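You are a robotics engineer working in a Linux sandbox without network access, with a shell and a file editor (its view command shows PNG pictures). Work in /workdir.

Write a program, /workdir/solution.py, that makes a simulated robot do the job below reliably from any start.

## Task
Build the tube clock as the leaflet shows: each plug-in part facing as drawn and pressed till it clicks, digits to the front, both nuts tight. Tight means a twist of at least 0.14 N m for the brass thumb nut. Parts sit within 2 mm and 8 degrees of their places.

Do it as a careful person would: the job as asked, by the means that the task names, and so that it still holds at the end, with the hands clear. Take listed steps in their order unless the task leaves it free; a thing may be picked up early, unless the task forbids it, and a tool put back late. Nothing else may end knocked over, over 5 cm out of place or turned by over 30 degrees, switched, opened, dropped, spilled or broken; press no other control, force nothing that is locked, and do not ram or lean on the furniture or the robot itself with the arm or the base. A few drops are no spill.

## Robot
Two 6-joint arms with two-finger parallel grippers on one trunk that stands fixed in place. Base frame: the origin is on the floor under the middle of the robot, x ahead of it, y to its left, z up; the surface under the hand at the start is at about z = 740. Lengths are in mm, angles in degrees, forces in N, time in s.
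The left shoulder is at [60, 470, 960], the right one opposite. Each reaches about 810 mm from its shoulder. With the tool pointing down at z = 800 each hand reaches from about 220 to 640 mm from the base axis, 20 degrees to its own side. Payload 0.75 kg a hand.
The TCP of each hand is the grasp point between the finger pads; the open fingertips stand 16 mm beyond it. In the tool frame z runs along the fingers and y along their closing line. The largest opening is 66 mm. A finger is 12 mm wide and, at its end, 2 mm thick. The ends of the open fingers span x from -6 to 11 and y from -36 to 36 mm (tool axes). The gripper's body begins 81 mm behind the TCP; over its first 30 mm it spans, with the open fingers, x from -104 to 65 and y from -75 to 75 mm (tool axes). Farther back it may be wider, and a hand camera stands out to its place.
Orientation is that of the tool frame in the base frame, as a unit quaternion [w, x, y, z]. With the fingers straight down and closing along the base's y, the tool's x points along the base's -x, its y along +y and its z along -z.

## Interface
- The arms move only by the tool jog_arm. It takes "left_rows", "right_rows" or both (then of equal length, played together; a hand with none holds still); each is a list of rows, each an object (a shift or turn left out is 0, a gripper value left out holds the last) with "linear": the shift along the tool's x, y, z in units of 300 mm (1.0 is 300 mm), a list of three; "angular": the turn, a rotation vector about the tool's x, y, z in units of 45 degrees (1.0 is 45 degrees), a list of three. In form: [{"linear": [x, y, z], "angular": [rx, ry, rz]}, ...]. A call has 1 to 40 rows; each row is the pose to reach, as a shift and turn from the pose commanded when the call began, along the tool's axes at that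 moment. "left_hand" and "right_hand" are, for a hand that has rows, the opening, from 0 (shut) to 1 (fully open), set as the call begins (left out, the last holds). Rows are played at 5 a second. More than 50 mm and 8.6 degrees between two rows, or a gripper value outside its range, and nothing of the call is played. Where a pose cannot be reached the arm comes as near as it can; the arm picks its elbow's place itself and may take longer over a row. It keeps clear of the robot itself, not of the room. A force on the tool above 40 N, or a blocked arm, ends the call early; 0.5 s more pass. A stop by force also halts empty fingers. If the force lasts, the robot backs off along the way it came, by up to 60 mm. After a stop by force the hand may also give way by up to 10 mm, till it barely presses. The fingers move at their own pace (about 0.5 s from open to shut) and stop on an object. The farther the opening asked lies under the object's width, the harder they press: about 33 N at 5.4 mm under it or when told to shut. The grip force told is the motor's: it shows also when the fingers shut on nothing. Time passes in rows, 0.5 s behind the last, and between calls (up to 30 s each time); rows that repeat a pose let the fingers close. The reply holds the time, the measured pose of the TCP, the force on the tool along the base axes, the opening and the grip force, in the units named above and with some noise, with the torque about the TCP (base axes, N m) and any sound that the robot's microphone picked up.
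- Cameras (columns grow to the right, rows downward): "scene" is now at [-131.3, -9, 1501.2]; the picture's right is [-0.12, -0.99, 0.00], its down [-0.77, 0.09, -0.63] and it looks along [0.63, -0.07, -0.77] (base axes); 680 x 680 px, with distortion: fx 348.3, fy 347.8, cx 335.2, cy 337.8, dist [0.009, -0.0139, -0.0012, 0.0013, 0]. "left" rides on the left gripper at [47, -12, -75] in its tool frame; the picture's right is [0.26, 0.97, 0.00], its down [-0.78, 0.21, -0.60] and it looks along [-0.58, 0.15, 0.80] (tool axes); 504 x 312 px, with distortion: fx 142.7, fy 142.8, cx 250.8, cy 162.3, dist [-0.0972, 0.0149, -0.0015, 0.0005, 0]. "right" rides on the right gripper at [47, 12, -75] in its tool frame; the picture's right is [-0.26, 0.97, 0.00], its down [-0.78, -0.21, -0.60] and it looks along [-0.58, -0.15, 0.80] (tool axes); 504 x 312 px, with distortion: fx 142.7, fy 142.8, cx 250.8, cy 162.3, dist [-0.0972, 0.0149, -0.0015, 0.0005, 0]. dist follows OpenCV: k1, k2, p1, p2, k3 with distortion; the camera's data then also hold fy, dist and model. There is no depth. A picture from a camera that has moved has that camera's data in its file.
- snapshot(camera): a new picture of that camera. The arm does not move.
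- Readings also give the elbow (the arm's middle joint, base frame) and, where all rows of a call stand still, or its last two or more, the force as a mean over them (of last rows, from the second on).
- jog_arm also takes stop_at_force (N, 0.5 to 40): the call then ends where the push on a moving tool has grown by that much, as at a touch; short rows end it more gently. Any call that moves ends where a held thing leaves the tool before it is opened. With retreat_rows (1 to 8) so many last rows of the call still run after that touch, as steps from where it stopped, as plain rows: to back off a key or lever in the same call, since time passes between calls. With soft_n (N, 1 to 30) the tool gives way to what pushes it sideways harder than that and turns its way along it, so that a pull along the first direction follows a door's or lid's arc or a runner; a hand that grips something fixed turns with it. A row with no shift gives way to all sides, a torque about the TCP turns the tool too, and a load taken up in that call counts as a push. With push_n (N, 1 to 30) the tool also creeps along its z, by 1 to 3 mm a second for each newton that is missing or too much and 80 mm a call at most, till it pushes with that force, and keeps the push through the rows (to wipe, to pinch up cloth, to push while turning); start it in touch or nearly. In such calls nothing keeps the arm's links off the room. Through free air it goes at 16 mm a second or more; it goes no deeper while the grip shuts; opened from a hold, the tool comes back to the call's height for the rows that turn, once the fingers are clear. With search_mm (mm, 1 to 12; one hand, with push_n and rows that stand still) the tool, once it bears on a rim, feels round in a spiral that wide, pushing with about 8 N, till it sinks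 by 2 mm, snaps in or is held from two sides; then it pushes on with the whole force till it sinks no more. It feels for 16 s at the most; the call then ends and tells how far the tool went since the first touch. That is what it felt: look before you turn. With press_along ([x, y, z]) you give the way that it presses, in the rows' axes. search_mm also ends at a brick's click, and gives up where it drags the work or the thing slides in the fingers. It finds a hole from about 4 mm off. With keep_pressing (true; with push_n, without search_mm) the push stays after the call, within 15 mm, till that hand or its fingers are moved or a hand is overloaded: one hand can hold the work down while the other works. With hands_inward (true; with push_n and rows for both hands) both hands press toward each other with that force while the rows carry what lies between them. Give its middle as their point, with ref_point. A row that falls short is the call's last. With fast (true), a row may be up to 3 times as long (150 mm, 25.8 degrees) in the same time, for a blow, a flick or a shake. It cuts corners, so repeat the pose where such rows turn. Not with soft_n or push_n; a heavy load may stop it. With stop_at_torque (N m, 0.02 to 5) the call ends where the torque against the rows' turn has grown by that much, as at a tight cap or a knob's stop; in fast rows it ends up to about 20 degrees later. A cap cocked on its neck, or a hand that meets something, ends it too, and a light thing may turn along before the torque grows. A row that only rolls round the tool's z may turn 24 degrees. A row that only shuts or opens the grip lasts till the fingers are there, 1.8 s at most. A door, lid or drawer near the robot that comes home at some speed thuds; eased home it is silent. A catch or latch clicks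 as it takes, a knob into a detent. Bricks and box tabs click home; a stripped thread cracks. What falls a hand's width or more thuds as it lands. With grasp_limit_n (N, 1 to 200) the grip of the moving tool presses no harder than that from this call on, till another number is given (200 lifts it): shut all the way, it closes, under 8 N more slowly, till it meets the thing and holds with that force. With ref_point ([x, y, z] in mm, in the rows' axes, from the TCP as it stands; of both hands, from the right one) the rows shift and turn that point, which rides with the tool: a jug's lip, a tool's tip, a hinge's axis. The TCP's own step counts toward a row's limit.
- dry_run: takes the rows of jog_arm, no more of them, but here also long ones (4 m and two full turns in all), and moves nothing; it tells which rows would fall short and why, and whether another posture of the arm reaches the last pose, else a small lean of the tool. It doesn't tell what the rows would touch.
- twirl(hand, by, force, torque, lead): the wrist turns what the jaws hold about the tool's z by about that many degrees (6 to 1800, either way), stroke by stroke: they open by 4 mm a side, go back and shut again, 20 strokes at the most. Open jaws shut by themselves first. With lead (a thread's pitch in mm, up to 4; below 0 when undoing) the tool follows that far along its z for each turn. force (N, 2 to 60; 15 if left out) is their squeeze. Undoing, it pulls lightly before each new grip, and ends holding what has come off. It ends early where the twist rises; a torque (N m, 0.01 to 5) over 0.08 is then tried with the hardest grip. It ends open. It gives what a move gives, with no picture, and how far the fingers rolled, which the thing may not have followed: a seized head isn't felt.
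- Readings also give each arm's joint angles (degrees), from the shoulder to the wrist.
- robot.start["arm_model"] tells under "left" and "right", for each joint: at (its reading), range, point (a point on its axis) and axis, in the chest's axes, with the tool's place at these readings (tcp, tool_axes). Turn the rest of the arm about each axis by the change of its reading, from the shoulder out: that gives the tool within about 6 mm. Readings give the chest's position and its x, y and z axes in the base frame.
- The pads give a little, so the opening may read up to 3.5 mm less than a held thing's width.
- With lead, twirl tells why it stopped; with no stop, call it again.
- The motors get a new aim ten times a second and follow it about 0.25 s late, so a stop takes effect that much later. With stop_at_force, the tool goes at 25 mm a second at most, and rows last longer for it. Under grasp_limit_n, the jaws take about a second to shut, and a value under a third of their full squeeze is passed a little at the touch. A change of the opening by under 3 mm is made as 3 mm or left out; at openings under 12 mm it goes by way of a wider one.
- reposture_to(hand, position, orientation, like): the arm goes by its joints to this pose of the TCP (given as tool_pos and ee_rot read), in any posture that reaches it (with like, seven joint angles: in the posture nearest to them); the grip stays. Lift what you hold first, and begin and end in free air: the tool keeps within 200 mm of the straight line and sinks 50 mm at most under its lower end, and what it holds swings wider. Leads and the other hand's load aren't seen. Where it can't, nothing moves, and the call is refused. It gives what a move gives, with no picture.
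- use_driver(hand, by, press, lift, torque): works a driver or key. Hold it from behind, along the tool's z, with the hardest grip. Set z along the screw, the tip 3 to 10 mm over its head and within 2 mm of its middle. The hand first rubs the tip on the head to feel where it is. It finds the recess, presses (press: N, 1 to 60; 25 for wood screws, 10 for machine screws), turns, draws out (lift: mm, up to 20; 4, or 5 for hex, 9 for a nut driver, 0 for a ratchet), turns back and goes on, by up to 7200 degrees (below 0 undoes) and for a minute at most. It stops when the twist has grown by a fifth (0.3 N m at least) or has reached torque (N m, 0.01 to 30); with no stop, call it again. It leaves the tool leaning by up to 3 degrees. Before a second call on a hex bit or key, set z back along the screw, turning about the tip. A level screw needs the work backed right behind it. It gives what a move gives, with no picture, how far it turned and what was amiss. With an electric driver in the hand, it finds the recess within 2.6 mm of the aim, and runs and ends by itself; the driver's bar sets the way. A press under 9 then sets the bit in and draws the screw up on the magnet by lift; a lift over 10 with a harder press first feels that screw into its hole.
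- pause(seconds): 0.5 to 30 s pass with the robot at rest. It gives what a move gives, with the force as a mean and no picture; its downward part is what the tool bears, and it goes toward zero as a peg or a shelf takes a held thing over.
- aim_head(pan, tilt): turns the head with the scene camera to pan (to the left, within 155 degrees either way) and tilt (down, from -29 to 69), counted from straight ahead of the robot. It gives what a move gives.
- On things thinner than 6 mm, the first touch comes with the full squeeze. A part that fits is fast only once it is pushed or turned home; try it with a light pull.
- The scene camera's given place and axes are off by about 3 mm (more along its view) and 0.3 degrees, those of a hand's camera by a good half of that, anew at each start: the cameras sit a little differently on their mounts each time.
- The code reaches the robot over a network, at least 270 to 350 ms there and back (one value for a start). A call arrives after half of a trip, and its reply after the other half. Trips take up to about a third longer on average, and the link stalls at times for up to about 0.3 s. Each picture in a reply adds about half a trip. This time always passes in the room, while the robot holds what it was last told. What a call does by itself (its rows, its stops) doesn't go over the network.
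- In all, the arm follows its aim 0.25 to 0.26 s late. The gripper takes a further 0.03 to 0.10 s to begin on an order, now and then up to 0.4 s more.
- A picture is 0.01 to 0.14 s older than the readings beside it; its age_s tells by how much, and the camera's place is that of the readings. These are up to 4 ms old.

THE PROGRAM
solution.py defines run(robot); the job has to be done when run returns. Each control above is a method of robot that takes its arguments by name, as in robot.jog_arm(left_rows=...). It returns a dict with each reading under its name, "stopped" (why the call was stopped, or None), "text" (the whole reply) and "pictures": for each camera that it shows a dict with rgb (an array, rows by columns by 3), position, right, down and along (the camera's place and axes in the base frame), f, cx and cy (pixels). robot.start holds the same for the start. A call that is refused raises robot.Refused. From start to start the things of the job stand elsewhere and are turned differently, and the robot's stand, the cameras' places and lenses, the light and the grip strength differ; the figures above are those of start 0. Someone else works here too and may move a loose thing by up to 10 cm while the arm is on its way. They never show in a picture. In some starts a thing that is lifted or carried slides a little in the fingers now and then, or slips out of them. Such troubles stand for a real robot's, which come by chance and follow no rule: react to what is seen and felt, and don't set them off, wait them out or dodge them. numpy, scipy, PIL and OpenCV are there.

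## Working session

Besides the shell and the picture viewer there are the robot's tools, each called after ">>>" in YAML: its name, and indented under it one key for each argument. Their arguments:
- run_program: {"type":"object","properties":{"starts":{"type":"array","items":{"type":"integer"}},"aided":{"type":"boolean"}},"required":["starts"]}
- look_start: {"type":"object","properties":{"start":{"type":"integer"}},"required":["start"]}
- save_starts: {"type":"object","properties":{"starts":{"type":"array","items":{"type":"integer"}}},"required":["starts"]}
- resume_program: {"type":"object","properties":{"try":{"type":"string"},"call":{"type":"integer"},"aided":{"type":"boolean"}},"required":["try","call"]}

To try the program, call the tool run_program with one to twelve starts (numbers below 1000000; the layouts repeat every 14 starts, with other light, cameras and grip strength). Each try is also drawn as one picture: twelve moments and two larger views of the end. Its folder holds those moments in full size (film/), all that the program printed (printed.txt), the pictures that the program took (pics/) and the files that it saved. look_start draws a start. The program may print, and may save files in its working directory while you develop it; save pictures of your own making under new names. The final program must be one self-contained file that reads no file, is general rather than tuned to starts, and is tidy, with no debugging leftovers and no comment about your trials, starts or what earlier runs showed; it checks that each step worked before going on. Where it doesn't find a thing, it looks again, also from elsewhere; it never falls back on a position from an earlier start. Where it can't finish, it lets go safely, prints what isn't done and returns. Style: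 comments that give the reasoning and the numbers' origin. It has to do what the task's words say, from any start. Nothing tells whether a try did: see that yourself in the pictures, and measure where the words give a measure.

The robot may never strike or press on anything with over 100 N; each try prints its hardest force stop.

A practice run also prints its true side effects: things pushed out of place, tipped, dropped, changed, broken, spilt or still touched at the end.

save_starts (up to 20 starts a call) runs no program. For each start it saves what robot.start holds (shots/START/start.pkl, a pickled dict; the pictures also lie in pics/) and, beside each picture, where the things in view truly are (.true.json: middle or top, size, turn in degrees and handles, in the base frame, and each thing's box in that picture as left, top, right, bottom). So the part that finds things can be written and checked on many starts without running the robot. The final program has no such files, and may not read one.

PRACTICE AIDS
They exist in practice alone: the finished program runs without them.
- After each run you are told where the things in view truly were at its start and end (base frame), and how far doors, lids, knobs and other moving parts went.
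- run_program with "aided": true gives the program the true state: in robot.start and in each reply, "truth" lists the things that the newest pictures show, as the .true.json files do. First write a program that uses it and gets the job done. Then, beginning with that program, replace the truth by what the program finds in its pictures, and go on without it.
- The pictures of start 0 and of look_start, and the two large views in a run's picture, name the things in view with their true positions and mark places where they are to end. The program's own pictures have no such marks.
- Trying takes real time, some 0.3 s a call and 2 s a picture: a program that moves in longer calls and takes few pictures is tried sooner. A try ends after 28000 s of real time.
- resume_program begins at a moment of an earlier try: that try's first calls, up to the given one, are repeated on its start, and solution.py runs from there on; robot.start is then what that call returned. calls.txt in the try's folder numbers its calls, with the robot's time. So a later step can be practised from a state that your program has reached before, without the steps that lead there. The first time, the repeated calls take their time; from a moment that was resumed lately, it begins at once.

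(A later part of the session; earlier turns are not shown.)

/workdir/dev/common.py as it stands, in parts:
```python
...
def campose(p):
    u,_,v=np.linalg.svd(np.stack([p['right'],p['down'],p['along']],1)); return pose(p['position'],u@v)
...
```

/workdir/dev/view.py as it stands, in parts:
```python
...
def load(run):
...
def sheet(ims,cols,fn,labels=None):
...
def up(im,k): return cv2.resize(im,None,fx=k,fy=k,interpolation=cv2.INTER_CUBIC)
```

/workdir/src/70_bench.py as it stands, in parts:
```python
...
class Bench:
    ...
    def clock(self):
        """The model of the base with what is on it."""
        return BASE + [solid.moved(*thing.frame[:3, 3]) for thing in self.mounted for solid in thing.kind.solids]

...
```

>>> run_program:
  starts: [60,61,62,63,64,65,66,67,68,69]
  aided: false

```text
start 60: the program ran to its end; ended at 2387 s after 1001 calls; force stops 0; side effects: none; picture: runs/067_start60/film.png
truly, at the start (base frame, mm): clock base middle [343.0, -11.0, 764.0], turned -47.0 degrees; gold cover plate middle [585.0, -96.0, 753.0], turned -102.0 degrees; black sleeve middle [486.0, 45.0, 749.0], turned 128.0 degrees; black sleeve middle [488.0, -126.0, 749.0], turned 14.0 degrees; controller chip middle [473.0, -290.0, 744.0], turned -166.0 degrees; red power module middle [631.0, -372.0, 748.0], turned 3.0 degrees; blue timer module middle [489.0, -165.0, 746.0], turned 68.0 degrees; round buzzer middle [335.0, -241.0, 746.0], turned -146.0 degrees; brass thumb nut middle [561.0, -244.0, 746.0], turned 4.0 degrees; brass thumb nut middle [758.0, -325.0, 746.0], turned 104.0 degrees; digit tube middle [362.0, 228.0, 778.0], turned -58.0 degrees; digit tube middle [381.0, 186.0, 778.0], turned -80.0 degrees;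 digit tube middle [400.0, 144.0, 778.0], turned -41.0 degrees; digit tube middle [410.0, 249.0, 778.0], turned -71.0 degrees; digit tube middle [428.0, 207.0, 778.0], turned -54.0 degrees; digit tube middle [447.0, 165.0, 778.0], turned -94.0 degrees
truly, at the end (base frame, mm): clock base middle [292.0, -9.0, 764.0], turned -95.0 degrees; gold cover plate middle [292.0, -9.0, 778.0], turned -95.0 degrees; black sleeve middle [287.0, -106.0, 767.0], turned 39.0 degrees; brass thumb nut middle [287.0, -106.0, 786.0], turned 4.0 degrees; brass thumb nut middle [305.0, 87.0, 786.0], turned -179.0 degrees; digit tube middle [277.0, -21.0, 791.0], turned -95.0 degrees; digit tube middle [279.0, 5.0, 791.0], turned -96.0 degrees; digit tube middle [274.0, -56.0, 791.0], turned -95.0 degrees; digit tube middle [271.0, -82.0, 791.0], turned -95.0 degrees; digit tube middle [283.0, 40.0, 791.0], turned -95.0 degrees; digit tube middle [285.0, 66.0, 791.0], turned -96.0 degrees; key switch middle [483.0, -451.0, 748.0], turned -81.0 degrees; key switch middle [483.0, -503.0, 748.0], turned -97.0 degrees; key switch middle [483.0, -555.0, 748.0], turned -86.0 degrees; green solder spool middle [542.0, 390.0, 754.0], turned -75.0 degrees; key switch middle [545.0, -451.0, 748.0], turned -100.0 degrees
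chip: in place
red module: in place
blue module: in place
Trouble: the buzzer is not where it was.
buzzer: in place
sleeve: in place
sleeve: in place
plate: in place
nut: in place
nut: in place
nut: tight at 0.2 N m
nut: tight at 0.2 N m
tube: in place
tube: in place
tube: in place
tube: in place
tube: in place
tube: in place
tube: 2 degrees from the front
tube: 1 degrees from the front
tube: 1 degrees from the front
tube: 2 degrees from the front
tube: 1 degrees from the front
tube: 0 degrees from the front
The clock is built.

start 61: the program ran to its end; ended at 2421 s after 1027 calls; force stops 0; side effects: none; picture: runs/067_start61/film.png
truly, at the start (base frame, mm): clock base middle [381.0, -23.0, 764.0], turned -128.0 degrees; gold cover plate middle [590.0, -56.0, 753.0], turned -125.0 degrees; black sleeve middle [598.0, -293.0, 749.0], turned 41.0 degrees; black sleeve middle [364.0, -167.0, 749.0], turned 25.0 degrees; controller chip middle [604.0, -338.0, 744.0], turned -71.0 degrees; red power module middle [290.0, -180.0, 748.0], turned -41.0 degrees; blue timer module middle [423.0, -166.0, 746.0], turned 158.0 degrees; brass thumb nut middle [512.0, -305.0, 746.0], turned -75.0 degrees; brass thumb nut middle [554.0, -211.0, 746.0], turned -55.0 degrees; digit tube middle [548.0, 200.0, 778.0], turned -71.0 degrees; digit tube middle [557.0, 155.0, 778.0], turned -93.0 degrees; digit tube middle [566.0, 110.0, 778.0], turned -54.0 degrees; digit tube middle [600.0, 210.0, 778.0], turned -84.0 degrees; digit tube middle [608.0, 165.0, 778.0], turned -67.0 degrees; digit tube middle [617.0, 119.0, 778.0], turned -107.0 degrees; brown shipping carton back bottom flap middle [453.0, 725.0, 751.0], turned to 0.0 degrees (shut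 90.0, open 0.0)
truly, at the end (base frame, mm): clock base middle [300.0, -7.0, 764.0], turned -96.0 degrees; gold cover plate middle [301.0, -6.0, 778.0], turned -96.0 degrees; black sleeve middle [295.0, -103.0, 767.0], turned 51.0 degrees; brass thumb nut middle [294.0, -103.0, 786.0], turned -75.0 degrees; brass thumb nut middle [314.0, 90.0, 786.0], turned -56.0 degrees; digit tube middle [291.0, 43.0, 791.0], turned -96.0 degrees; digit tube middle [294.0, 68.0, 791.0], turned -97.0 degrees; digit tube middle [281.0, -53.0, 791.0], turned -95.0 degrees; digit tube middle [279.0, -79.0, 791.0], turned -97.0 degrees; digit tube middle [285.0, -18.0, 791.0], turned -96.0 degrees; digit tube middle [288.0, 8.0, 791.0], turned -97.0 degrees; key switch middle [483.0, -451.0, 748.0], turned -81.0 degrees; key switch middle [483.0, -503.0, 748.0], turned -97.0 degrees; key switch middle [483.0, -555.0, 748.0], turned -86.0 degrees; key switch middle [545.0, -451.0, 748.0], turned -100.0 degrees; green solder spool middle [542.0, 390.0, 754.0], turned -75.0 degrees
truly, parts that move: brown shipping carton back bottom flap turns from 90 (shut) to 0 (open) degrees: 0 at the start, 0 to 0 on the way, 0 at the end
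chip: in place
red module: in place
blue module: in place
buzzer: in place
sleeve: in place
sleeve: in place
plate: in place
nut: in place
nut: in place
nut: tight at 0.2 N m
nut: tight at 0.2 N m
tube: in place
tube: in place
tube: in place
tube: in place
tube: in place
tube: in place
tube: 1 degrees from the front
tube: 1 degrees from the front
tube: 2 degrees from the front
tube: 1 degrees from the front
tube: 1 degrees from the front
tube: 1 degrees from the front
The clock is built.

start 62: the program ran to its end; ended at 2406 s after 1073 calls; force stops 0; side effects: none; picture: runs/067_start62/film.png
truly, at the start (base frame, mm): clock base middle [513.0, 69.0, 764.0], turned -96.0 degrees; gold cover plate middle [632.0, 96.0, 753.0], turned -96.0 degrees; black sleeve middle [415.0, -185.0, 749.0], turned 15.0 degrees; black sleeve middle [362.0, -196.0, 749.0], turned -161.0 degrees; controller chip middle [353.0, 21.0, 744.0], turned 77.0 degrees; red power module middle [514.0, -91.0, 748.0], turned 116.0 degrees; blue timer module middle [438.0, -74.0, 746.0], turned -103.0 degrees; round buzzer middle [390.0, -40.0, 746.0], turned 162.0 degrees; brass thumb nut middle [571.0, -205.0, 746.0], turned -110.0 degrees; brass thumb nut middle [654.0, -165.0, 746.0], turned -142.0 degrees; digit tube middle [462.0, 353.0, 778.0], turned -99.0 degrees; digit tube middle [448.0, 309.0, 778.0], turned -121.0 degrees; digit tube middle [435.0, 265.0, 778.0], turned -82.0 degrees; digit tube middle [511.0, 338.0, 778.0], turned -112.0 degrees; digit tube middle [498.0, 294.0, 778.0], turned -95.0 degrees; digit tube middle [485.0, 250.0, 778.0], turned -135.0 degrees
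truly, at the end (base frame, mm): clock base middle [301.0, -7.0, 764.0], turned -93.0 degrees; gold cover plate middle [302.0, -6.0, 778.0], turned -93.0 degrees; black sleeve middle [299.0, -103.0, 767.0], turned -134.0 degrees; brass thumb nut middle [300.0, -104.0, 786.0], turned -105.0 degrees; brass thumb nut middle [311.0, 90.0, 786.0], turned -125.0 degrees; digit tube middle [287.0, -19.0, 791.0], turned -93.0 degrees; digit tube middle [290.0, 42.0, 791.0], turned -94.0 degrees; digit tube middle [292.0, 68.0, 791.0], turned -93.0 degrees; digit tube middle [283.0, -80.0, 791.0], turned -94.0 degrees; digit tube middle [285.0, -54.0, 791.0], turned -93.0 degrees; digit tube middle [288.0, 7.0, 791.0], turned -93.0 degrees; key switch middle [483.0, -403.0, 748.0], turned -97.0 degrees; key switch middle [483.0, -455.0, 748.0], turned -86.0 degrees; key switch middle [483.0, -351.0, 748.0], turned -81.0 degrees; tube rack middle [472.0, 302.0, 748.0], turned -107.0 degrees; green solder spool middle [542.0, 490.0, 754.0], turned -75.0 degrees
Trouble: the chip is not where it was.
chip: in place
red module: in place
blue module: in place
buzzer: in place
sleeve: in place
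sleeve: in place
plate: in place
nut: in place
nut: in place
nut: tight at 0.2 N m
nut: tight at 0.2 N m
tube: in place
tube: in place
tube: in place
tube: in place
tube: in place
tube: in place
tube: 0 degrees from the front
tube: 2 degrees from the front
tube: 3 degrees from the front
tube: 3 degrees from the front
tube: 4 degrees from the front
tube: 2 degrees from the front
The clock is built.

start 63: the program ran to its end; ended at 2606 s after 1098 calls; force stops 0; side effects: none; picture: runs/067_start63/film.png
truly, at the start (base frame, mm): clock base middle [349.0, -84.0, 764.0], turned 102.0 degrees; gold cover plate middle [659.0, 88.0, 753.0], turned -99.0 degrees; black sleeve middle [519.0, -86.0, 749.0], turned -143.0 degrees; black sleeve middle [679.0, -136.0, 749.0], turned 83.0 degrees; controller chip middle [676.0, -337.0, 744.0], turned 146.0 degrees; red power module middle [494.0, -353.0, 748.0], turned 171.0 degrees; blue timer module middle [519.0, -42.0, 746.0], turned -141.0 degrees; brass thumb nut middle [629.0, -144.0, 746.0], turned -69.0 degrees; brass thumb nut middle [606.0, -244.0, 746.0], turned 77.0 degrees; digit tube middle [494.0, 302.0, 778.0], turned -73.0 degrees; digit tube middle [502.0, 256.0, 778.0], turned -95.0 degrees; digit tube middle [509.0, 211.0, 778.0], turned -56.0 degrees; digit tube middle [545.0, 310.0, 778.0], turned -86.0 degrees; digit tube middle [553.0, 265.0, 778.0], turned -69.0 degrees; digit tube middle [560.0, 219.0, 778.0], turned -109.0 degrees; tube rack middle [527.0, 260.0, 748.0], turned -81.0 degrees
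truly, at the end (base frame, mm): clock base middle [301.0, -16.0, 764.0], turned -95.0 degrees; gold cover plate middle [301.0, -16.0, 778.0], turned -95.0 degrees; black sleeve middle [296.0, -113.0, 767.0], turned 75.0 degrees; brass thumb nut middle [314.0, 80.0, 786.0], turned -68.0 degrees; brass thumb nut middle [296.0, -113.0, 786.0], turned 96.0 degrees; digit tube middle [294.0, 59.0, 791.0], turned -95.0 degrees; digit tube middle [291.0, 33.0, 791.0], turned -96.0 degrees; digit tube middle [288.0, -2.0, 791.0], turned -94.0 degrees; digit tube middle [286.0, -27.0, 791.0], turned -95.0 degrees; digit tube middle [282.0, -62.0, 791.0], turned -96.0 degrees; digit tube middle [280.0, -88.0, 791.0], turned -96.0 degrees; key switch middle [533.0, -453.0, 748.0], turned -97.0 degrees; key switch middle [533.0, -401.0, 748.0], turned -81.0 degrees; key switch middle [533.0, -505.0, 748.0], turned -86.0 degrees; tube rack middle [527.0, 260.0, 748.0], turned -79.0 degrees; green solder spool middle [592.0, 440.0, 754.0], turned -75.0 degrees
chip: in place
red module: in place
blue module: in place
buzzer: in place
sleeve: in place
sleeve: in place
plate: in place
nut: in place
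nut: in place
nut: tight at 0.2 N m
nut: tight at 0.2 N m
tube: in place
tube: in place
tube: in place
tube: in place
tube: in place
tube: in place
tube: 1 degrees from the front
tube: 1 degrees from the front
tube: 3 degrees from the front
tube: 1 degrees from the front
tube: 1 degrees from the front
tube: 1 degrees from the front
The clock is built.

start 64: the program ran to its end; ended at 2605 s after 1065 calls; force stops 0; side effects: none; picture: runs/067_start64/film.png
truly, at the start (base frame, mm): clock base middle [379.0, 67.0, 764.0], turned 136.0 degrees; gold cover plate middle [645.0, 97.0, 753.0], turned -86.0 degrees; black sleeve middle [570.0, 21.0, 749.0], turned -92.0 degrees; black sleeve middle [429.0, -204.0, 749.0], turned -80.0 degrees; controller chip middle [511.0, -177.0, 744.0], turned -98.0 degrees; red power module middle [649.0, -163.0, 748.0], turned -78.0 degrees; brass thumb nut middle [577.0, -116.0, 746.0], turned -53.0 degrees; brass thumb nut middle [594.0, -201.0, 746.0], turned -108.0 degrees; digit tube middle [427.0, 348.0, 778.0], turned -97.0 degrees; digit tube middle [415.0, 303.0, 778.0], turned -119.0 degrees; digit tube middle [403.0, 259.0, 778.0], turned -80.0 degrees; digit tube middle [477.0, 334.0, 778.0], turned -110.0 degrees; digit tube middle [466.0, 290.0, 778.0], turned -93.0 degrees; digit tube middle [454.0, 245.0, 778.0], turned -133.0 degrees; tube rack middle [440.0, 297.0, 748.0], turned -105.0 degrees; key switch middle [483.0, -351.0, 748.0], turned -81.0 degrees
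truly, at the end (base frame, mm): clock base middle [303.0, -11.0, 764.0], turned -97.0 degrees; gold cover plate middle [303.0, -11.0, 778.0], turned -97.0 degrees; black sleeve middle [295.0, -108.0, 767.0], turned -56.0 degrees; brass thumb nut middle [295.0, -108.0, 786.0], turned -57.0 degrees; brass thumb nut middle [319.0, 84.0, 786.0], turned -114.0 degrees; digit tube middle [298.0, 64.0, 791.0], turned -98.0 degrees; digit tube middle [288.0, -22.0, 791.0], turned -98.0 degrees; digit tube middle [291.0, 3.0, 791.0], turned -98.0 degrees; digit tube middle [280.0, -83.0, 791.0], turned -98.0 degrees; digit tube middle [283.0, -57.0, 791.0], turned -99.0 degrees; digit tube middle [295.0, 38.0, 791.0], turned -97.0 degrees; key switch middle [483.0, -403.0, 748.0], turned -97.0 degrees; key switch middle [483.0, -455.0, 748.0], turned -86.0 degrees; tube rack middle [440.0, 297.0, 748.0], turned -105.0 degrees; key switch middle [483.0, -351.0, 748.0], turned -81.0 degrees; key switch middle [545.0, -403.0, 748.0], turned -84.0 degrees
chip: in place
red module: in place
blue module: in place
buzzer: in place
sleeve: in place
sleeve: in place
plate: in place
Trouble: the nut is no longer in the hand.
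Trouble: the nut is no longer in the hand.
nut: in place
nut: in place
nut: tight at 0.2 N m
nut: tight at 0.2 N m
tube: in place
tube: in place
tube: in place
tube: in place
tube: in place
tube: in place
tube: 1 degrees from the front
tube: 1 degrees from the front
tube: 2 degrees from the front
tube: 1 degrees from the front
tube: 2 degrees from the front
tube: 1 degrees from the front
The clock is built.

start 65: the program ran to its end; ended at 2539 s after 1052 calls; force stops 0; side effects: none; picture: runs/067_start65/film.png
truly, at the start (base frame, mm): clock base middle [319.0, -158.0, 764.0], turned -97.0 degrees; gold cover plate middle [591.0, 47.0, 753.0], turned -91.0 degrees; black sleeve middle [444.0, -260.0, 749.0], turned -166.0 degrees; black sleeve middle [409.0, -56.0, 749.0], turned -157.0 degrees; controller chip middle [451.0, 43.0, 744.0], turned 74.0 degrees; red power module middle [472.0, -114.0, 748.0], turned -15.0 degrees; blue timer module middle [653.0, -416.0, 746.0], turned 104.0 degrees; round buzzer middle [517.0, -122.0, 746.0], turned -25.0 degrees; brass thumb nut middle [563.0, -255.0, 746.0], turned -18.0 degrees; brass thumb nut middle [659.0, -135.0, 746.0], turned -87.0 degrees; digit tube middle [400.0, 260.0, 778.0], turned -77.0 degrees; digit tube middle [404.0, 214.0, 778.0], turned -99.0 degrees; digit tube middle [408.0, 168.0, 778.0], turned -60.0 degrees; digit tube middle [451.0, 264.0, 778.0], turned -90.0 degrees; digit tube middle [456.0, 219.0, 778.0], turned -73.0 degrees; digit tube middle [460.0, 173.0, 778.0], turned -113.0 degrees
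truly, at the end (base frame, mm): clock base middle [300.0, -25.0, 764.0], turned -100.0 degrees; gold cover plate middle [300.0, -25.0, 778.0], turned -100.0 degrees; black sleeve middle [287.0, -121.0, 767.0], turned -136.0 degrees; brass thumb nut middle [286.0, -121.0, 786.0], turned -20.0 degrees; brass thumb nut middle [321.0, 70.0, 786.0], turned -45.0 degrees; digit tube middle [299.0, 51.0, 791.0], turned -100.0 degrees; digit tube middle [295.0, 25.0, 791.0], turned -100.0 degrees; digit tube middle [284.0, -35.0, 791.0], turned -100.0 degrees; digit tube middle [288.0, -9.0, 791.0], turned -102.0 degrees; digit tube middle [277.0, -69.0, 791.0], turned -102.0 degrees; digit tube middle [273.0, -95.0, 791.0], turned -101.0 degrees; key switch middle [483.0, -451.0, 748.0], turned -81.0 degrees; key switch middle [483.0, -503.0, 748.0], turned -97.0 degrees; key switch middle [483.0, -555.0, 748.0], turned -86.0 degrees; green solder spool middle [542.0, 390.0, 754.0], turned -75.0 degrees; tube rack middle [431.0, 216.0, 748.0], turned -85.0 degrees
Trouble: the chip is out of reach.
Trouble: no chip lies there.
Trouble: no chip lies there.
Trouble: no chip lies there.
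Trouble: no chip lies there.
chip: in place
red module: in place
blue module: in place
buzzer: in place
sleeve: in place
sleeve: in place
plate: in place
nut: in place
nut: in place
nut: tight at 0.2 N m
nut: tight at 0.2 N m
tube: in place
tube: in place
tube: in place
tube: in place
tube: in place
tube: in place
tube: 1 degrees from the front
tube: 1 degrees from the front
tube: 2 degrees from the front
tube: 1 degrees from the front
tube: 2 degrees from the front
tube: 0 degrees from the front
The clock is built.

start 66: the program ran to its end; ended at 2347 s after 1025 calls; force stops 0; side effects: none; picture: runs/067_start66/film.png
truly, at the start (base frame, mm): clock base middle [515.0, 89.0, 764.0], turned -93.0 degrees; gold cover plate middle [633.0, 127.0, 753.0], turned -92.0 degrees; black sleeve middle [569.0, -48.0, 749.0], turned -155.0 degrees; black sleeve middle [535.0, -247.0, 749.0], turned 159.0 degrees; controller chip middle [435.0, -60.0, 744.0], turned 177.0 degrees; red power module middle [424.0, 182.0, 748.0], turned 124.0 degrees; blue timer module middle [471.0, -113.0, 746.0], turned 34.0 degrees; round buzzer middle [414.0, 70.0, 746.0], turned -42.0 degrees; brass thumb nut middle [575.0, -144.0, 746.0], turned 15.0 degrees; brass thumb nut middle [606.0, -206.0, 746.0], turned 125.0 degrees; digit tube middle [436.0, 350.0, 778.0], turned -84.0 degrees; digit tube middle [434.0, 304.0, 778.0], turned -106.0 degrees; digit tube middle [432.0, 258.0, 778.0], turned -67.0 degrees; digit tube middle [488.0, 348.0, 778.0], turned -97.0 degrees; digit tube middle [486.0, 302.0, 778.0], turned -80.0 degrees; digit tube middle [484.0, 256.0, 778.0], turned -120.0 degrees
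truly, at the end (base frame, mm): clock base middle [294.0, -22.0, 764.0], turned -97.0 degrees; gold cover plate middle [294.0, -23.0, 778.0], turned -97.0 degrees; black sleeve middle [286.0, -119.0, 767.0], turned -169.0 degrees; brass thumb nut middle [286.0, -119.0, 786.0], turned 16.0 degrees; brass thumb nut middle [311.0, 74.0, 786.0], turned 144.0 degrees; digit tube middle [282.0, -7.0, 791.0], turned -97.0 degrees; digit tube middle [286.0, 27.0, 791.0], turned -97.0 degrees; digit tube middle [290.0, 53.0, 791.0], turned -97.0 degrees; digit tube middle [271.0, -94.0, 791.0], turned -96.0 degrees; digit tube middle [274.0, -68.0, 791.0], turned -96.0 degrees; digit tube middle [279.0, -33.0, 791.0], turned -99.0 degrees; key switch middle [483.0, -455.0, 748.0], turned -86.0 degrees; key switch middle [483.0, -403.0, 748.0], turned -97.0 degrees; tube rack middle [457.0, 304.0, 748.0], turned -93.0 degrees; key switch middle [483.0, -351.0, 748.0], turned -81.0 degrees; green solder spool middle [542.0, 490.0, 754.0], turned -75.0 degrees
chip: in place
red module: in place
blue module: in place
buzzer: in place
Trouble: the sleeve is not where it was.
sleeve: in place
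sleeve: in place
plate: in place
nut: in place
nut: in place
nut: tight at 0.2 N m
nut: tight at 0.2 N m
tube: in place
tube: in place
tube: in place
tube: in place
tube: in place
tube: in place
tube: 1 degrees from the front
tube: 1 degrees from the front
tube: 1 degrees from the front
tube: 1 degrees from the front
tube: 3 degrees from the front
tube: 2 degrees from the front
The clock is built.

start 67: the program ran to its end; ended at 2770 s after 1192 calls; force stops 0; side effects: none; picture: runs/067_start67/film.png
truly, at the start (base frame, mm): clock base middle [500.0, -107.0, 764.0], turned -74.0 degrees; gold cover plate middle [617.0, 42.0, 753.0], turned -87.0 degrees; black sleeve middle [644.0, -150.0, 749.0], turned -6.0 degrees; black sleeve middle [525.0, -278.0, 749.0], turned -25.0 degrees; controller chip middle [291.0, -165.0, 744.0], turned 46.0 degrees; red power module middle [477.0, 152.0, 748.0], turned -113.0 degrees; blue timer module middle [468.0, -265.0, 746.0], turned -163.0 degrees; brass thumb nut middle [640.0, -101.0, 746.0], turned -55.0 degrees; brass thumb nut middle [680.0, -205.0, 746.0], turned 118.0 degrees; digit tube middle [436.0, 304.0, 778.0], turned -73.0 degrees; digit tube middle [443.0, 259.0, 778.0], turned -95.0 degrees; digit tube middle [450.0, 213.0, 778.0], turned -56.0 degrees; digit tube middle [488.0, 312.0, 778.0], turned -86.0 degrees; digit tube middle [495.0, 267.0, 778.0], turned -69.0 degrees; digit tube middle [502.0, 221.0, 778.0], turned -109.0 degrees; key switch middle [483.0, -351.0, 748.0], turned -81.0 degrees
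truly, at the end (base frame, mm): clock base middle [304.0, 5.0, 764.0], turned -97.0 degrees; gold cover plate middle [305.0, 5.0, 778.0], turned -97.0 degrees; black sleeve middle [297.0, -92.0, 767.0], turned 15.0 degrees; brass thumb nut middle [297.0, -92.0, 786.0], turned -83.0 degrees; brass thumb nut middle [320.0, 101.0, 786.0], turned 98.0 degrees; digit tube middle [299.0, 80.0, 791.0], turned -97.0 degrees; digit tube middle [296.0, 54.0, 791.0], turned -98.0 degrees; digit tube middle [285.0, -41.0, 791.0], turned -96.0 degrees; digit tube middle [282.0, -67.0, 791.0], turned -97.0 degrees; digit tube middle [292.0, 19.0, 791.0], turned -98.0 degrees; digit tube middle [289.0, -6.0, 791.0], turned -97.0 degrees; key switch middle [483.0, -455.0, 748.0], turned -86.0 degrees; key switch middle [483.0, -403.0, 748.0], turned -97.0 degrees; key switch middle [483.0, -351.0, 748.0], turned -81.0 degrees; tube rack middle [469.0, 263.0, 748.0], turned -81.0 degrees; key switch middle [545.0, -455.0, 748.0], turned -93.0 degrees
Trouble: the base is no longer in the hand.
chip: in place
red module: in place
blue module: in place
buzzer: in place
sleeve: in place
sleeve: in place
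plate: in place
Trouble: the nut is not where it was.
nut: in place
nut: in place
nut: tight at 0.2 N m
nut: tight at 0.2 N m
Trouble: the tube does not go into its place.
tube: in place
tube: in place
tube: in place
tube: in place
tube: in place
tube: in place
tube: 1 degrees from the front
tube: 1 degrees from the front
tube: 4 degrees from the front
tube: 3 degrees from the front
tube: 0 degrees from the front
tube: 2 degrees from the front
The clock is built.

start 68: the program ran to its end; ended at 2608 s after 1122 calls; force stops 0; side effects: none; picture: runs/067_start68/film.png
truly, at the start (base frame, mm): clock base middle [495.0, -213.0, 764.0], turned 0.0 degrees; gold cover plate middle [553.0, -34.0, 753.0], turned -68.0 degrees; black sleeve middle [498.0, -319.0, 749.0], turned 147.0 degrees; black sleeve middle [753.0, -316.0, 749.0], turned -13.0 degrees; controller chip middle [320.0, -29.0, 744.0], turned 56.0 degrees; red power module middle [551.0, -288.0, 748.0], turned 177.0 degrees; blue timer module middle [340.0, -85.0, 746.0], turned 169.0 degrees; round buzzer middle [364.0, 16.0, 746.0], turned -117.0 degrees; brass thumb nut middle [646.0, -211.0, 746.0], turned -124.0 degrees; brass thumb nut middle [606.0, -329.0, 746.0], turned 39.0 degrees; digit tube middle [450.0, 196.0, 778.0], turned -44.0 degrees; digit tube middle [479.0, 160.0, 778.0], turned -66.0 degrees; digit tube middle [507.0, 124.0, 778.0], turned -27.0 degrees; digit tube middle [491.0, 228.0, 778.0], turned -57.0 degrees; digit tube middle [520.0, 192.0, 778.0], turned -40.0 degrees; digit tube middle [548.0, 156.0, 778.0], turned -80.0 degrees
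truly, at the end (base frame, mm): clock base middle [299.0, -17.0, 764.0], turned -95.0 degrees; gold cover plate middle [299.0, -17.0, 778.0], turned -95.0 degrees; black sleeve middle [294.0, -114.0, 767.0], turned -168.0 degrees; brass thumb nut middle [312.0, 79.0, 786.0], turned -107.0 degrees; brass thumb nut middle [294.0, -114.0, 786.0], turned 60.0 degrees; digit tube middle [284.0, -29.0, 791.0], turned -95.0 degrees; digit tube middle [286.0, -3.0, 791.0], turned -95.0 degrees; digit tube middle [292.0, 58.0, 791.0], turned -96.0 degrees; digit tube middle [289.0, 32.0, 791.0], turned -95.0 degrees; digit tube middle [280.0, -64.0, 791.0], turned -96.0 degrees; digit tube middle [278.0, -90.0, 791.0], turned -95.0 degrees; key switch middle [483.0, -451.0, 748.0], turned -81.0 degrees; key switch middle [483.0, -503.0, 748.0], turned -97.0 degrees; key switch middle [483.0, -555.0, 748.0], turned -86.0 degrees; green solder spool middle [542.0, 390.0, 754.0], turned -75.0 degrees; key switch middle [545.0, -451.0, 748.0], turned -100.0 degrees
truly, parts that move: brown shipping carton right bottom flap turns from 90 (shut) to 0 (open) degrees: -0 at the start, -0 to -0 on the way, -0 at the end; brown shipping carton back bottom flap turns from 90 (shut) to 0 (open) degrees: 0 at the start, 0 to 0 on the way, 0 at the end
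Trouble: the base is no longer in the hand.
chip: in place
red module: in place
blue module: in place
buzzer: in place
sleeve: in place
sleeve: in place
plate: in place
nut: in place
nut: in place
nut: tight at 0.2 N m
nut: tight at 0.2 N m
tube: in place
tube: in place
tube: in place
tube: in place
Trouble: the tube does not go into its place.
tube: in place
tube: in place
tube: 0 degrees from the front
tube: 1 degrees from the front
tube: 0 degrees from the front
tube: 2 degrees from the front
tube: 1 degrees from the front
tube: 2 degrees from the front
The clock is built.

start 69: the program ran to its end; ended at 2716 s after 1164 calls; force stops 0; side effects: none; picture: runs/067_start69/film.png
truly, at the start (base frame, mm): clock base middle [321.0, 82.0, 764.0], turned 69.0 degrees; gold cover plate middle [585.0, 39.0, 753.0], turned -69.0 degrees; black sleeve middle [308.0, -77.0, 749.0], turned -14.0 degrees; black sleeve middle [460.0, -87.0, 749.0], turned 94.0 degrees; controller chip middle [612.0, -195.0, 744.0], turned 129.0 degrees; red power module middle [718.0, -222.0, 748.0], turned -106.0 degrees; blue timer module middle [547.0, -266.0, 746.0], turned -115.0 degrees; round buzzer middle [431.0, 99.0, 746.0], turned -1.0 degrees; brass thumb nut middle [578.0, -108.0, 746.0], turned 135.0 degrees; brass thumb nut middle [619.0, -287.0, 746.0], turned -160.0 degrees; digit tube middle [615.0, 320.0, 778.0], turned -106.0 degrees; digit tube middle [597.0, 278.0, 778.0], turned -128.0 degrees; digit tube middle [578.0, 236.0, 778.0], turned -89.0 degrees; digit tube middle [663.0, 299.0, 778.0], turned -119.0 degrees; digit tube middle [644.0, 257.0, 778.0], turned -102.0 degrees; digit tube middle [626.0, 215.0, 778.0], turned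 -142.0 degrees
truly, at the end (base frame, mm): clock base middle [297.0, -11.0, 764.0], turned -95.0 degrees; gold cover plate middle [297.0, -11.0, 778.0], turned -95.0 degrees; black sleeve middle [292.0, -108.0, 767.0], turned 105.0 degrees; brass thumb nut middle [309.0, 85.0, 786.0], turned 135.0 degrees; brass thumb nut middle [292.0, -108.0, 786.0], turned -145.0 degrees; digit tube middle [287.0, 38.0, 791.0], turned -96.0 degrees; digit tube middle [284.0, 3.0, 791.0], turned -95.0 degrees; digit tube middle [289.0, 64.0, 791.0], turned -94.0 degrees; digit tube middle [279.0, -58.0, 791.0], turned -96.0 degrees; digit tube middle [276.0, -84.0, 791.0], turned -94.0 degrees; digit tube middle [282.0, -23.0, 791.0], turned -96.0 degrees; key switch middle [483.0, -403.0, 748.0], turned -97.0 degrees; key switch middle [483.0, -455.0, 748.0], turned -86.0 degrees; key switch middle [483.0, -351.0, 748.0], turned -81.0 degrees; key switch middle [545.0, -403.0, 748.0], turned -84.0 degrees; key switch middle [545.0, -455.0, 748.0], turned -93.0 degrees
chip: in place
red module: in place
blue module: in place
buzzer: in place
sleeve: in place
sleeve: in place
plate: in place
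Trouble: the nut is no longer in the hand.
nut: in place
nut: in place
nut: tight at 0.2 N m
nut: tight at 0.2 N m
tube: in place
Trouble: the tube is not where it was.
tube: in place
tube: in place
tube: in place
Trouble: the tube is not where it was.
tube: in place
tube: in place
tube: 0 degrees from the front
tube: 0 degrees from the front
tube: 2 degrees from the front
tube: 3 degrees from the front
tube: 1 degrees from the front
tube: 1 degrees from the front
The clock is built.
```

```bash
cd /workdir; cmp solution.py dev/clean_067.py && echo same; ls runs/067_start65 runs/067_start65/film; ls runs/067_start65/pics | wc -l; tail -5 runs/067_start65/calls.txt | cut -c1-200
```

```text
same
runs/067_start65:
calls.txt
film
film.png
pics
printed.txt
solution.py

runs/067_start65/film:
00_0s.png
01_85s.png
02_136s.png
03_261s.png
04_383s.png
05_658s.png
06_814s.png
07_1114s.png
08_1391s.png
09_1906s.png
10_2229s.png
11_2539s.png
370
1048 2527.7 s jog_arm
1049 2529.8 s jog_arm
1050 2531.9 s jog_arm
1051 2532.2 s snapshot
1052 2539.3 s jog_arm
```

View /workdir/runs/067_start65/film.png

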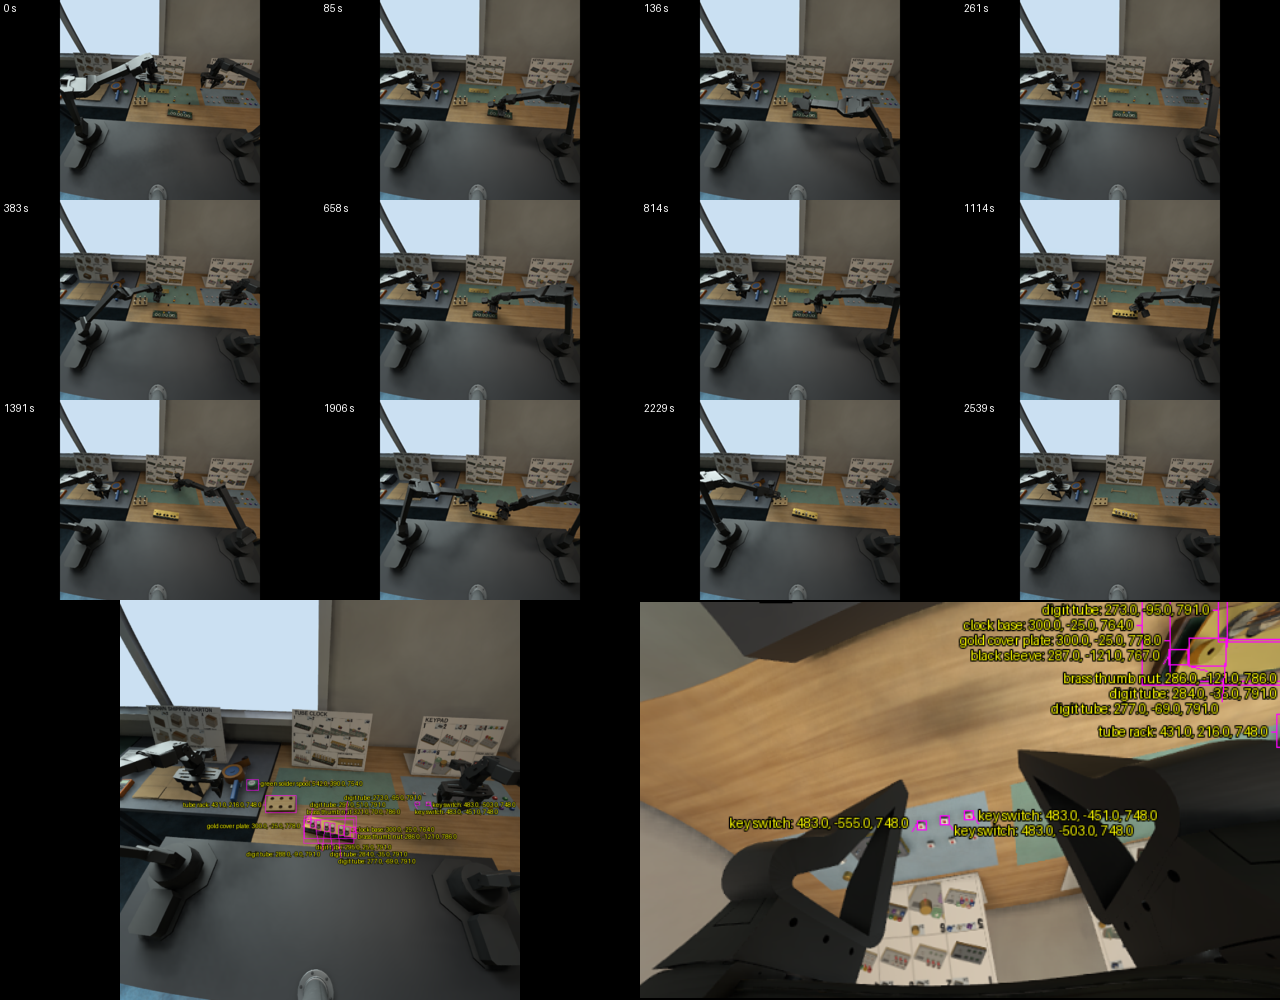

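```bash
cd /workdir; export OMP_NUM_THREADS=1; ls runs/067_start65/pics | head -70 | tr '\n' ' '; echo; cat runs/067_start65/pics/$(ls runs/067_start65/pics | grep json | sed -n 5p); echo; cat dev/view.py; sed -n 1,5p runs/067_start65/calls.txt; cat runs/067_start65/printed.txt | head
```

```text
000_left.json 000_left.png 000_right.json 000_right.png 000_scene.json 000_scene.png 004_scene.json 004_scene.png 008_right.json 008_right.png 011_right.json 011_right.png 013_right.json 013_right.png 017_right.json 017_right.png 020_right.json 020_right.png 023_right.json 023_right.png 026_right.json 026_right.png 030_right.json 030_right.png 032_right.json 032_right.png 042_right.json 042_right.png 046_right.json 046_right.png 061_scene.json 061_scene.png 065_right.json 065_right.png 068_right.json 068_right.png 070_right.json 070_right.png 076_left.json 076_left.png 078_left.json 078_left.png 081_left.json 081_left.png 083_left.json 083_left.png 086_left.json 086_left.png 088_left.json 088_left.png 091_left.json 091_left.png 096_scene.json 096_scene.png 1002_left.json 1002_left.png 1005_left.json 1005_left.png 1008_left.json 1008_left.png 1011_left.json 1011_left.png 1013_left.json 1013_left.png 1020_left.json 1020_left.png 1025_left.json 1025_left.png 1028_left.json 1028_left.png 
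{"position": [284.7, -162.7, 981.0], "right": [-0.5897, 0.8074, -0.0179], "down": [0.6481, 0.4864, 0.5859], "along": [0.4818, 0.3339, -0.8102], "f": 142.7, "cx": 250.8, "cy": 162.3, "fy": 142.8, "dist": [-0.0972, 0.0149, -0.0015, 0.0005, 0], "model": "radial", "age_s": 0.101}
import sys; sys.path.insert(0,'/workdir/dev')
import numpy as np, cv2, pickle
from PIL import Image, ImageDraw
def load(run):
    import glob
    d=glob.glob(f'/workdir/runs/{run}*')[0]
    S=pickle.load(open(d+'/log.pkl','rb'))
    if S and 'rgb' not in S[0]:
        import os
        F=sorted([f for f in glob.glob(d+'/pics/*.png') if not os.path.basename(f).startswith('000')],key=lambda f:int(os.path.basename(f).split('_')[0]))
        S=[Lazy(s,file=f) for s,f in zip(S,F[len(F)-len(S):] if len(F)>len(S) else F)]
    return S
class Lazy(dict):
    def __missing__(self,k):
        if k=='rgb': return np.array(Image.open(self['file']).convert('RGB'))
        raise KeyError(k)
def sheet(ims,cols,fn,labels=None):
    w=max(i.shape[1] for i in ims); h=max(i.shape[0] for i in ims); rows=-(-len(ims)//cols)
    W=np.zeros((rows*h,cols*w,3),np.uint8)
    for k,i in enumerate(ims):
        i=np.ascontiguousarray(np.clip(i,0,255).astype(np.uint8))
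        if i.ndim==2: i=np.dstack([i]*3)
        if labels: cv2.putText(i,str(labels[k]),(3,14),0,.45,(255,0,255),1)
        W[k//cols*h:k//cols*h+i.shape[0],k%cols*w:k%cols*w+i.shape[1]]=i
    Image.fromarray(W).save(fn)
def up(im,k): return cv2.resize(im,None,fx=k,fy=k,interpolation=cv2.INTER_CUBIC)
1 5.0 s jog_arm
2 7.8 s jog_arm
3 8.1 s snapshot
4 23.3 s jog_arm
5 27.1 s jog_arm
Trouble: the chip is out of reach.
Trouble: no chip lies there.
Trouble: no chip lies there.
Trouble: no chip lies there.
Trouble: no chip lies there.
chip: in place
red module: in place
blue module: in place
buzzer: in place
sleeve: in place
```

```bash
cd /workdir/dev; export OMP_NUM_THREADS=1; cat > chk.py <<'E'
# For unaided runs: the last hand picture that shows the bare board with its modules, redrawn from above, and the last picture of the clock.
from common import *
import re
def pics(d):
    return sorted(glob.glob(d+'/pics/*.png'),key=lambda f:int(os.path.basename(f).split('_')[0]))
def get(f):
    j=json.load(open(f[:-4]+'.json')); j['rgb']=np.array(Image.open(f).convert('RGB'))
    return j
def colours(im):
    r,g,b=im.astype(float).transpose(2,0,1)
    return ((b>1.7*r)&(b>1.4*g)&(b>60)).sum(), ((r>2.2*g)&(r>2.2*b)&(r>70)).sum()
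ims=[];lab=[]
for d in sorted(glob.glob(f'/workdir/runs/{sys.argv[1]}_*')):
    C=[]
    for f in pics(d):
        if 'scene' in f: continue
        j=get(f); c=campose(j); hit=c[:3,3]+c[:3,2]*(758-c[2,3])/c[2,2]
        if abs(hit[0]-300)<130 and abs(hit[1])<190: C.append((min(colours(j['rgb'])),f))
    top=max(c for c,_ in C); good=[f for c,f in C if c>0.25*top]
    f=good[-1]; ims.append(get(f)['rgb'][:240,70:430]); lab.append(os.path.basename(d)+' '+os.path.basename(f))
sheet([up(i,1.3) for i in ims],3,'/workdir/v/a.png',lab)
E
python chk.py 067
```

```text
(no output)
```

View /workdir/v/a.png

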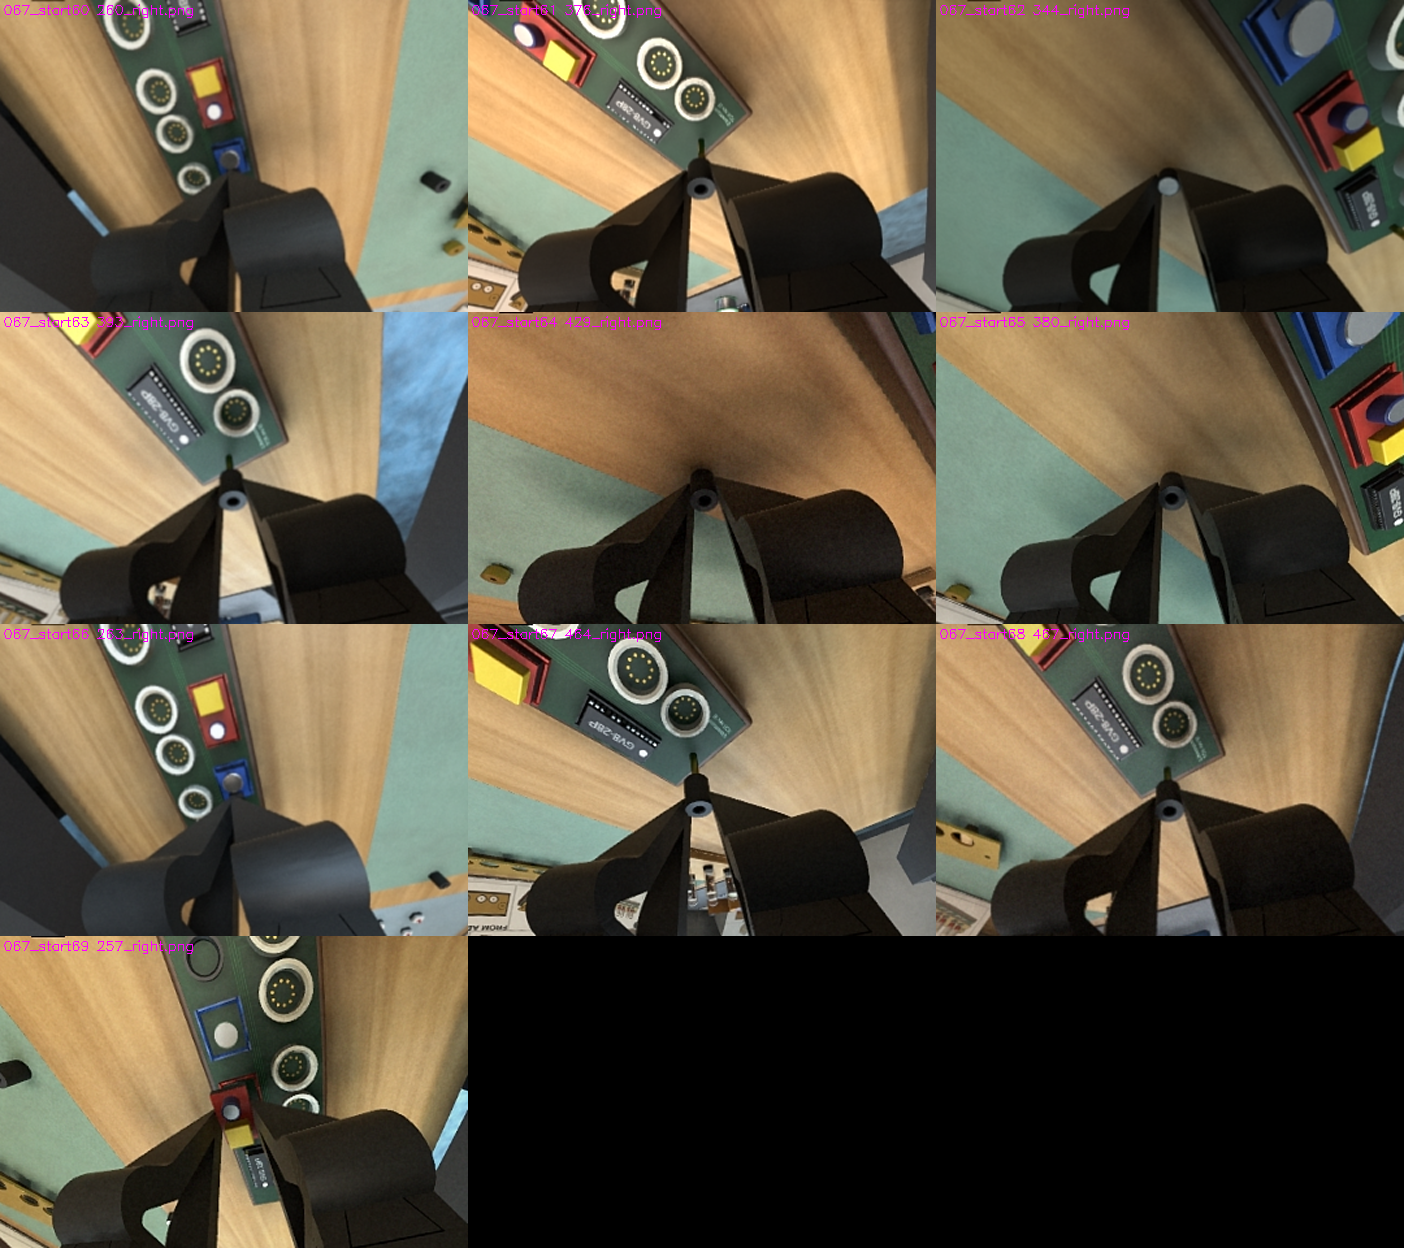

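```bash
cd /workdir/dev; export OMP_NUM_THREADS=1; cat > chk.py <<'E'
# For unaided runs: the last pictures of the bare board from each end (taken while the sleeves go on).
from common import *
def pics(d):
    return sorted(glob.glob(d+'/pics/*.png'),key=lambda f:int(os.path.basename(f).split('_')[0]))
def get(f,rgb=True):
    j=json.load(open(f[:-4]+'.json'))
    if rgb: j['rgb']=np.array(Image.open(f).convert('RGB'))
    return j
def gold(im):
    r,g,b=im[:150].astype(float).transpose(2,0,1)
    return ((g>1.9*b)&(r>1.05*g)&(r<1.5*g)&(r>70)).sum()
if __name__=='__main__':
    ims=[];lab=[]
    for d in sorted(glob.glob(f'/workdir/runs/{sys.argv[1]}_*'))[int(sys.argv[2]):int(sys.argv[3])]:
        last={}
        for f in pics(d):
            if 'scene' in f or int(os.path.basename(f).split('_')[0])<250: continue
            j=get(f); c=campose(j); tip=c[:3,3]+c[:3,:3]@np.array([0,-10,100.])
            if abs(tip[0]-300)<55 and 765<tip[2]<850:
                if gold(j['rgb'])>4500 and len(last)==2: break
                if 60<abs(tip[1]+12)<140: last[tip[1]>0]=f
        for k in (False,True):
            ims.append(get(last[k])['rgb'][:200,80:420]); lab.append(os.path.basename(d)[4:]+' '+os.path.basename(last[k]))
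    sheet([up(i,1.15) for i in ims],4,'/workdir/v/a.png',lab)
E
python chk.py 067 0 10
```

```text
(no output)
```

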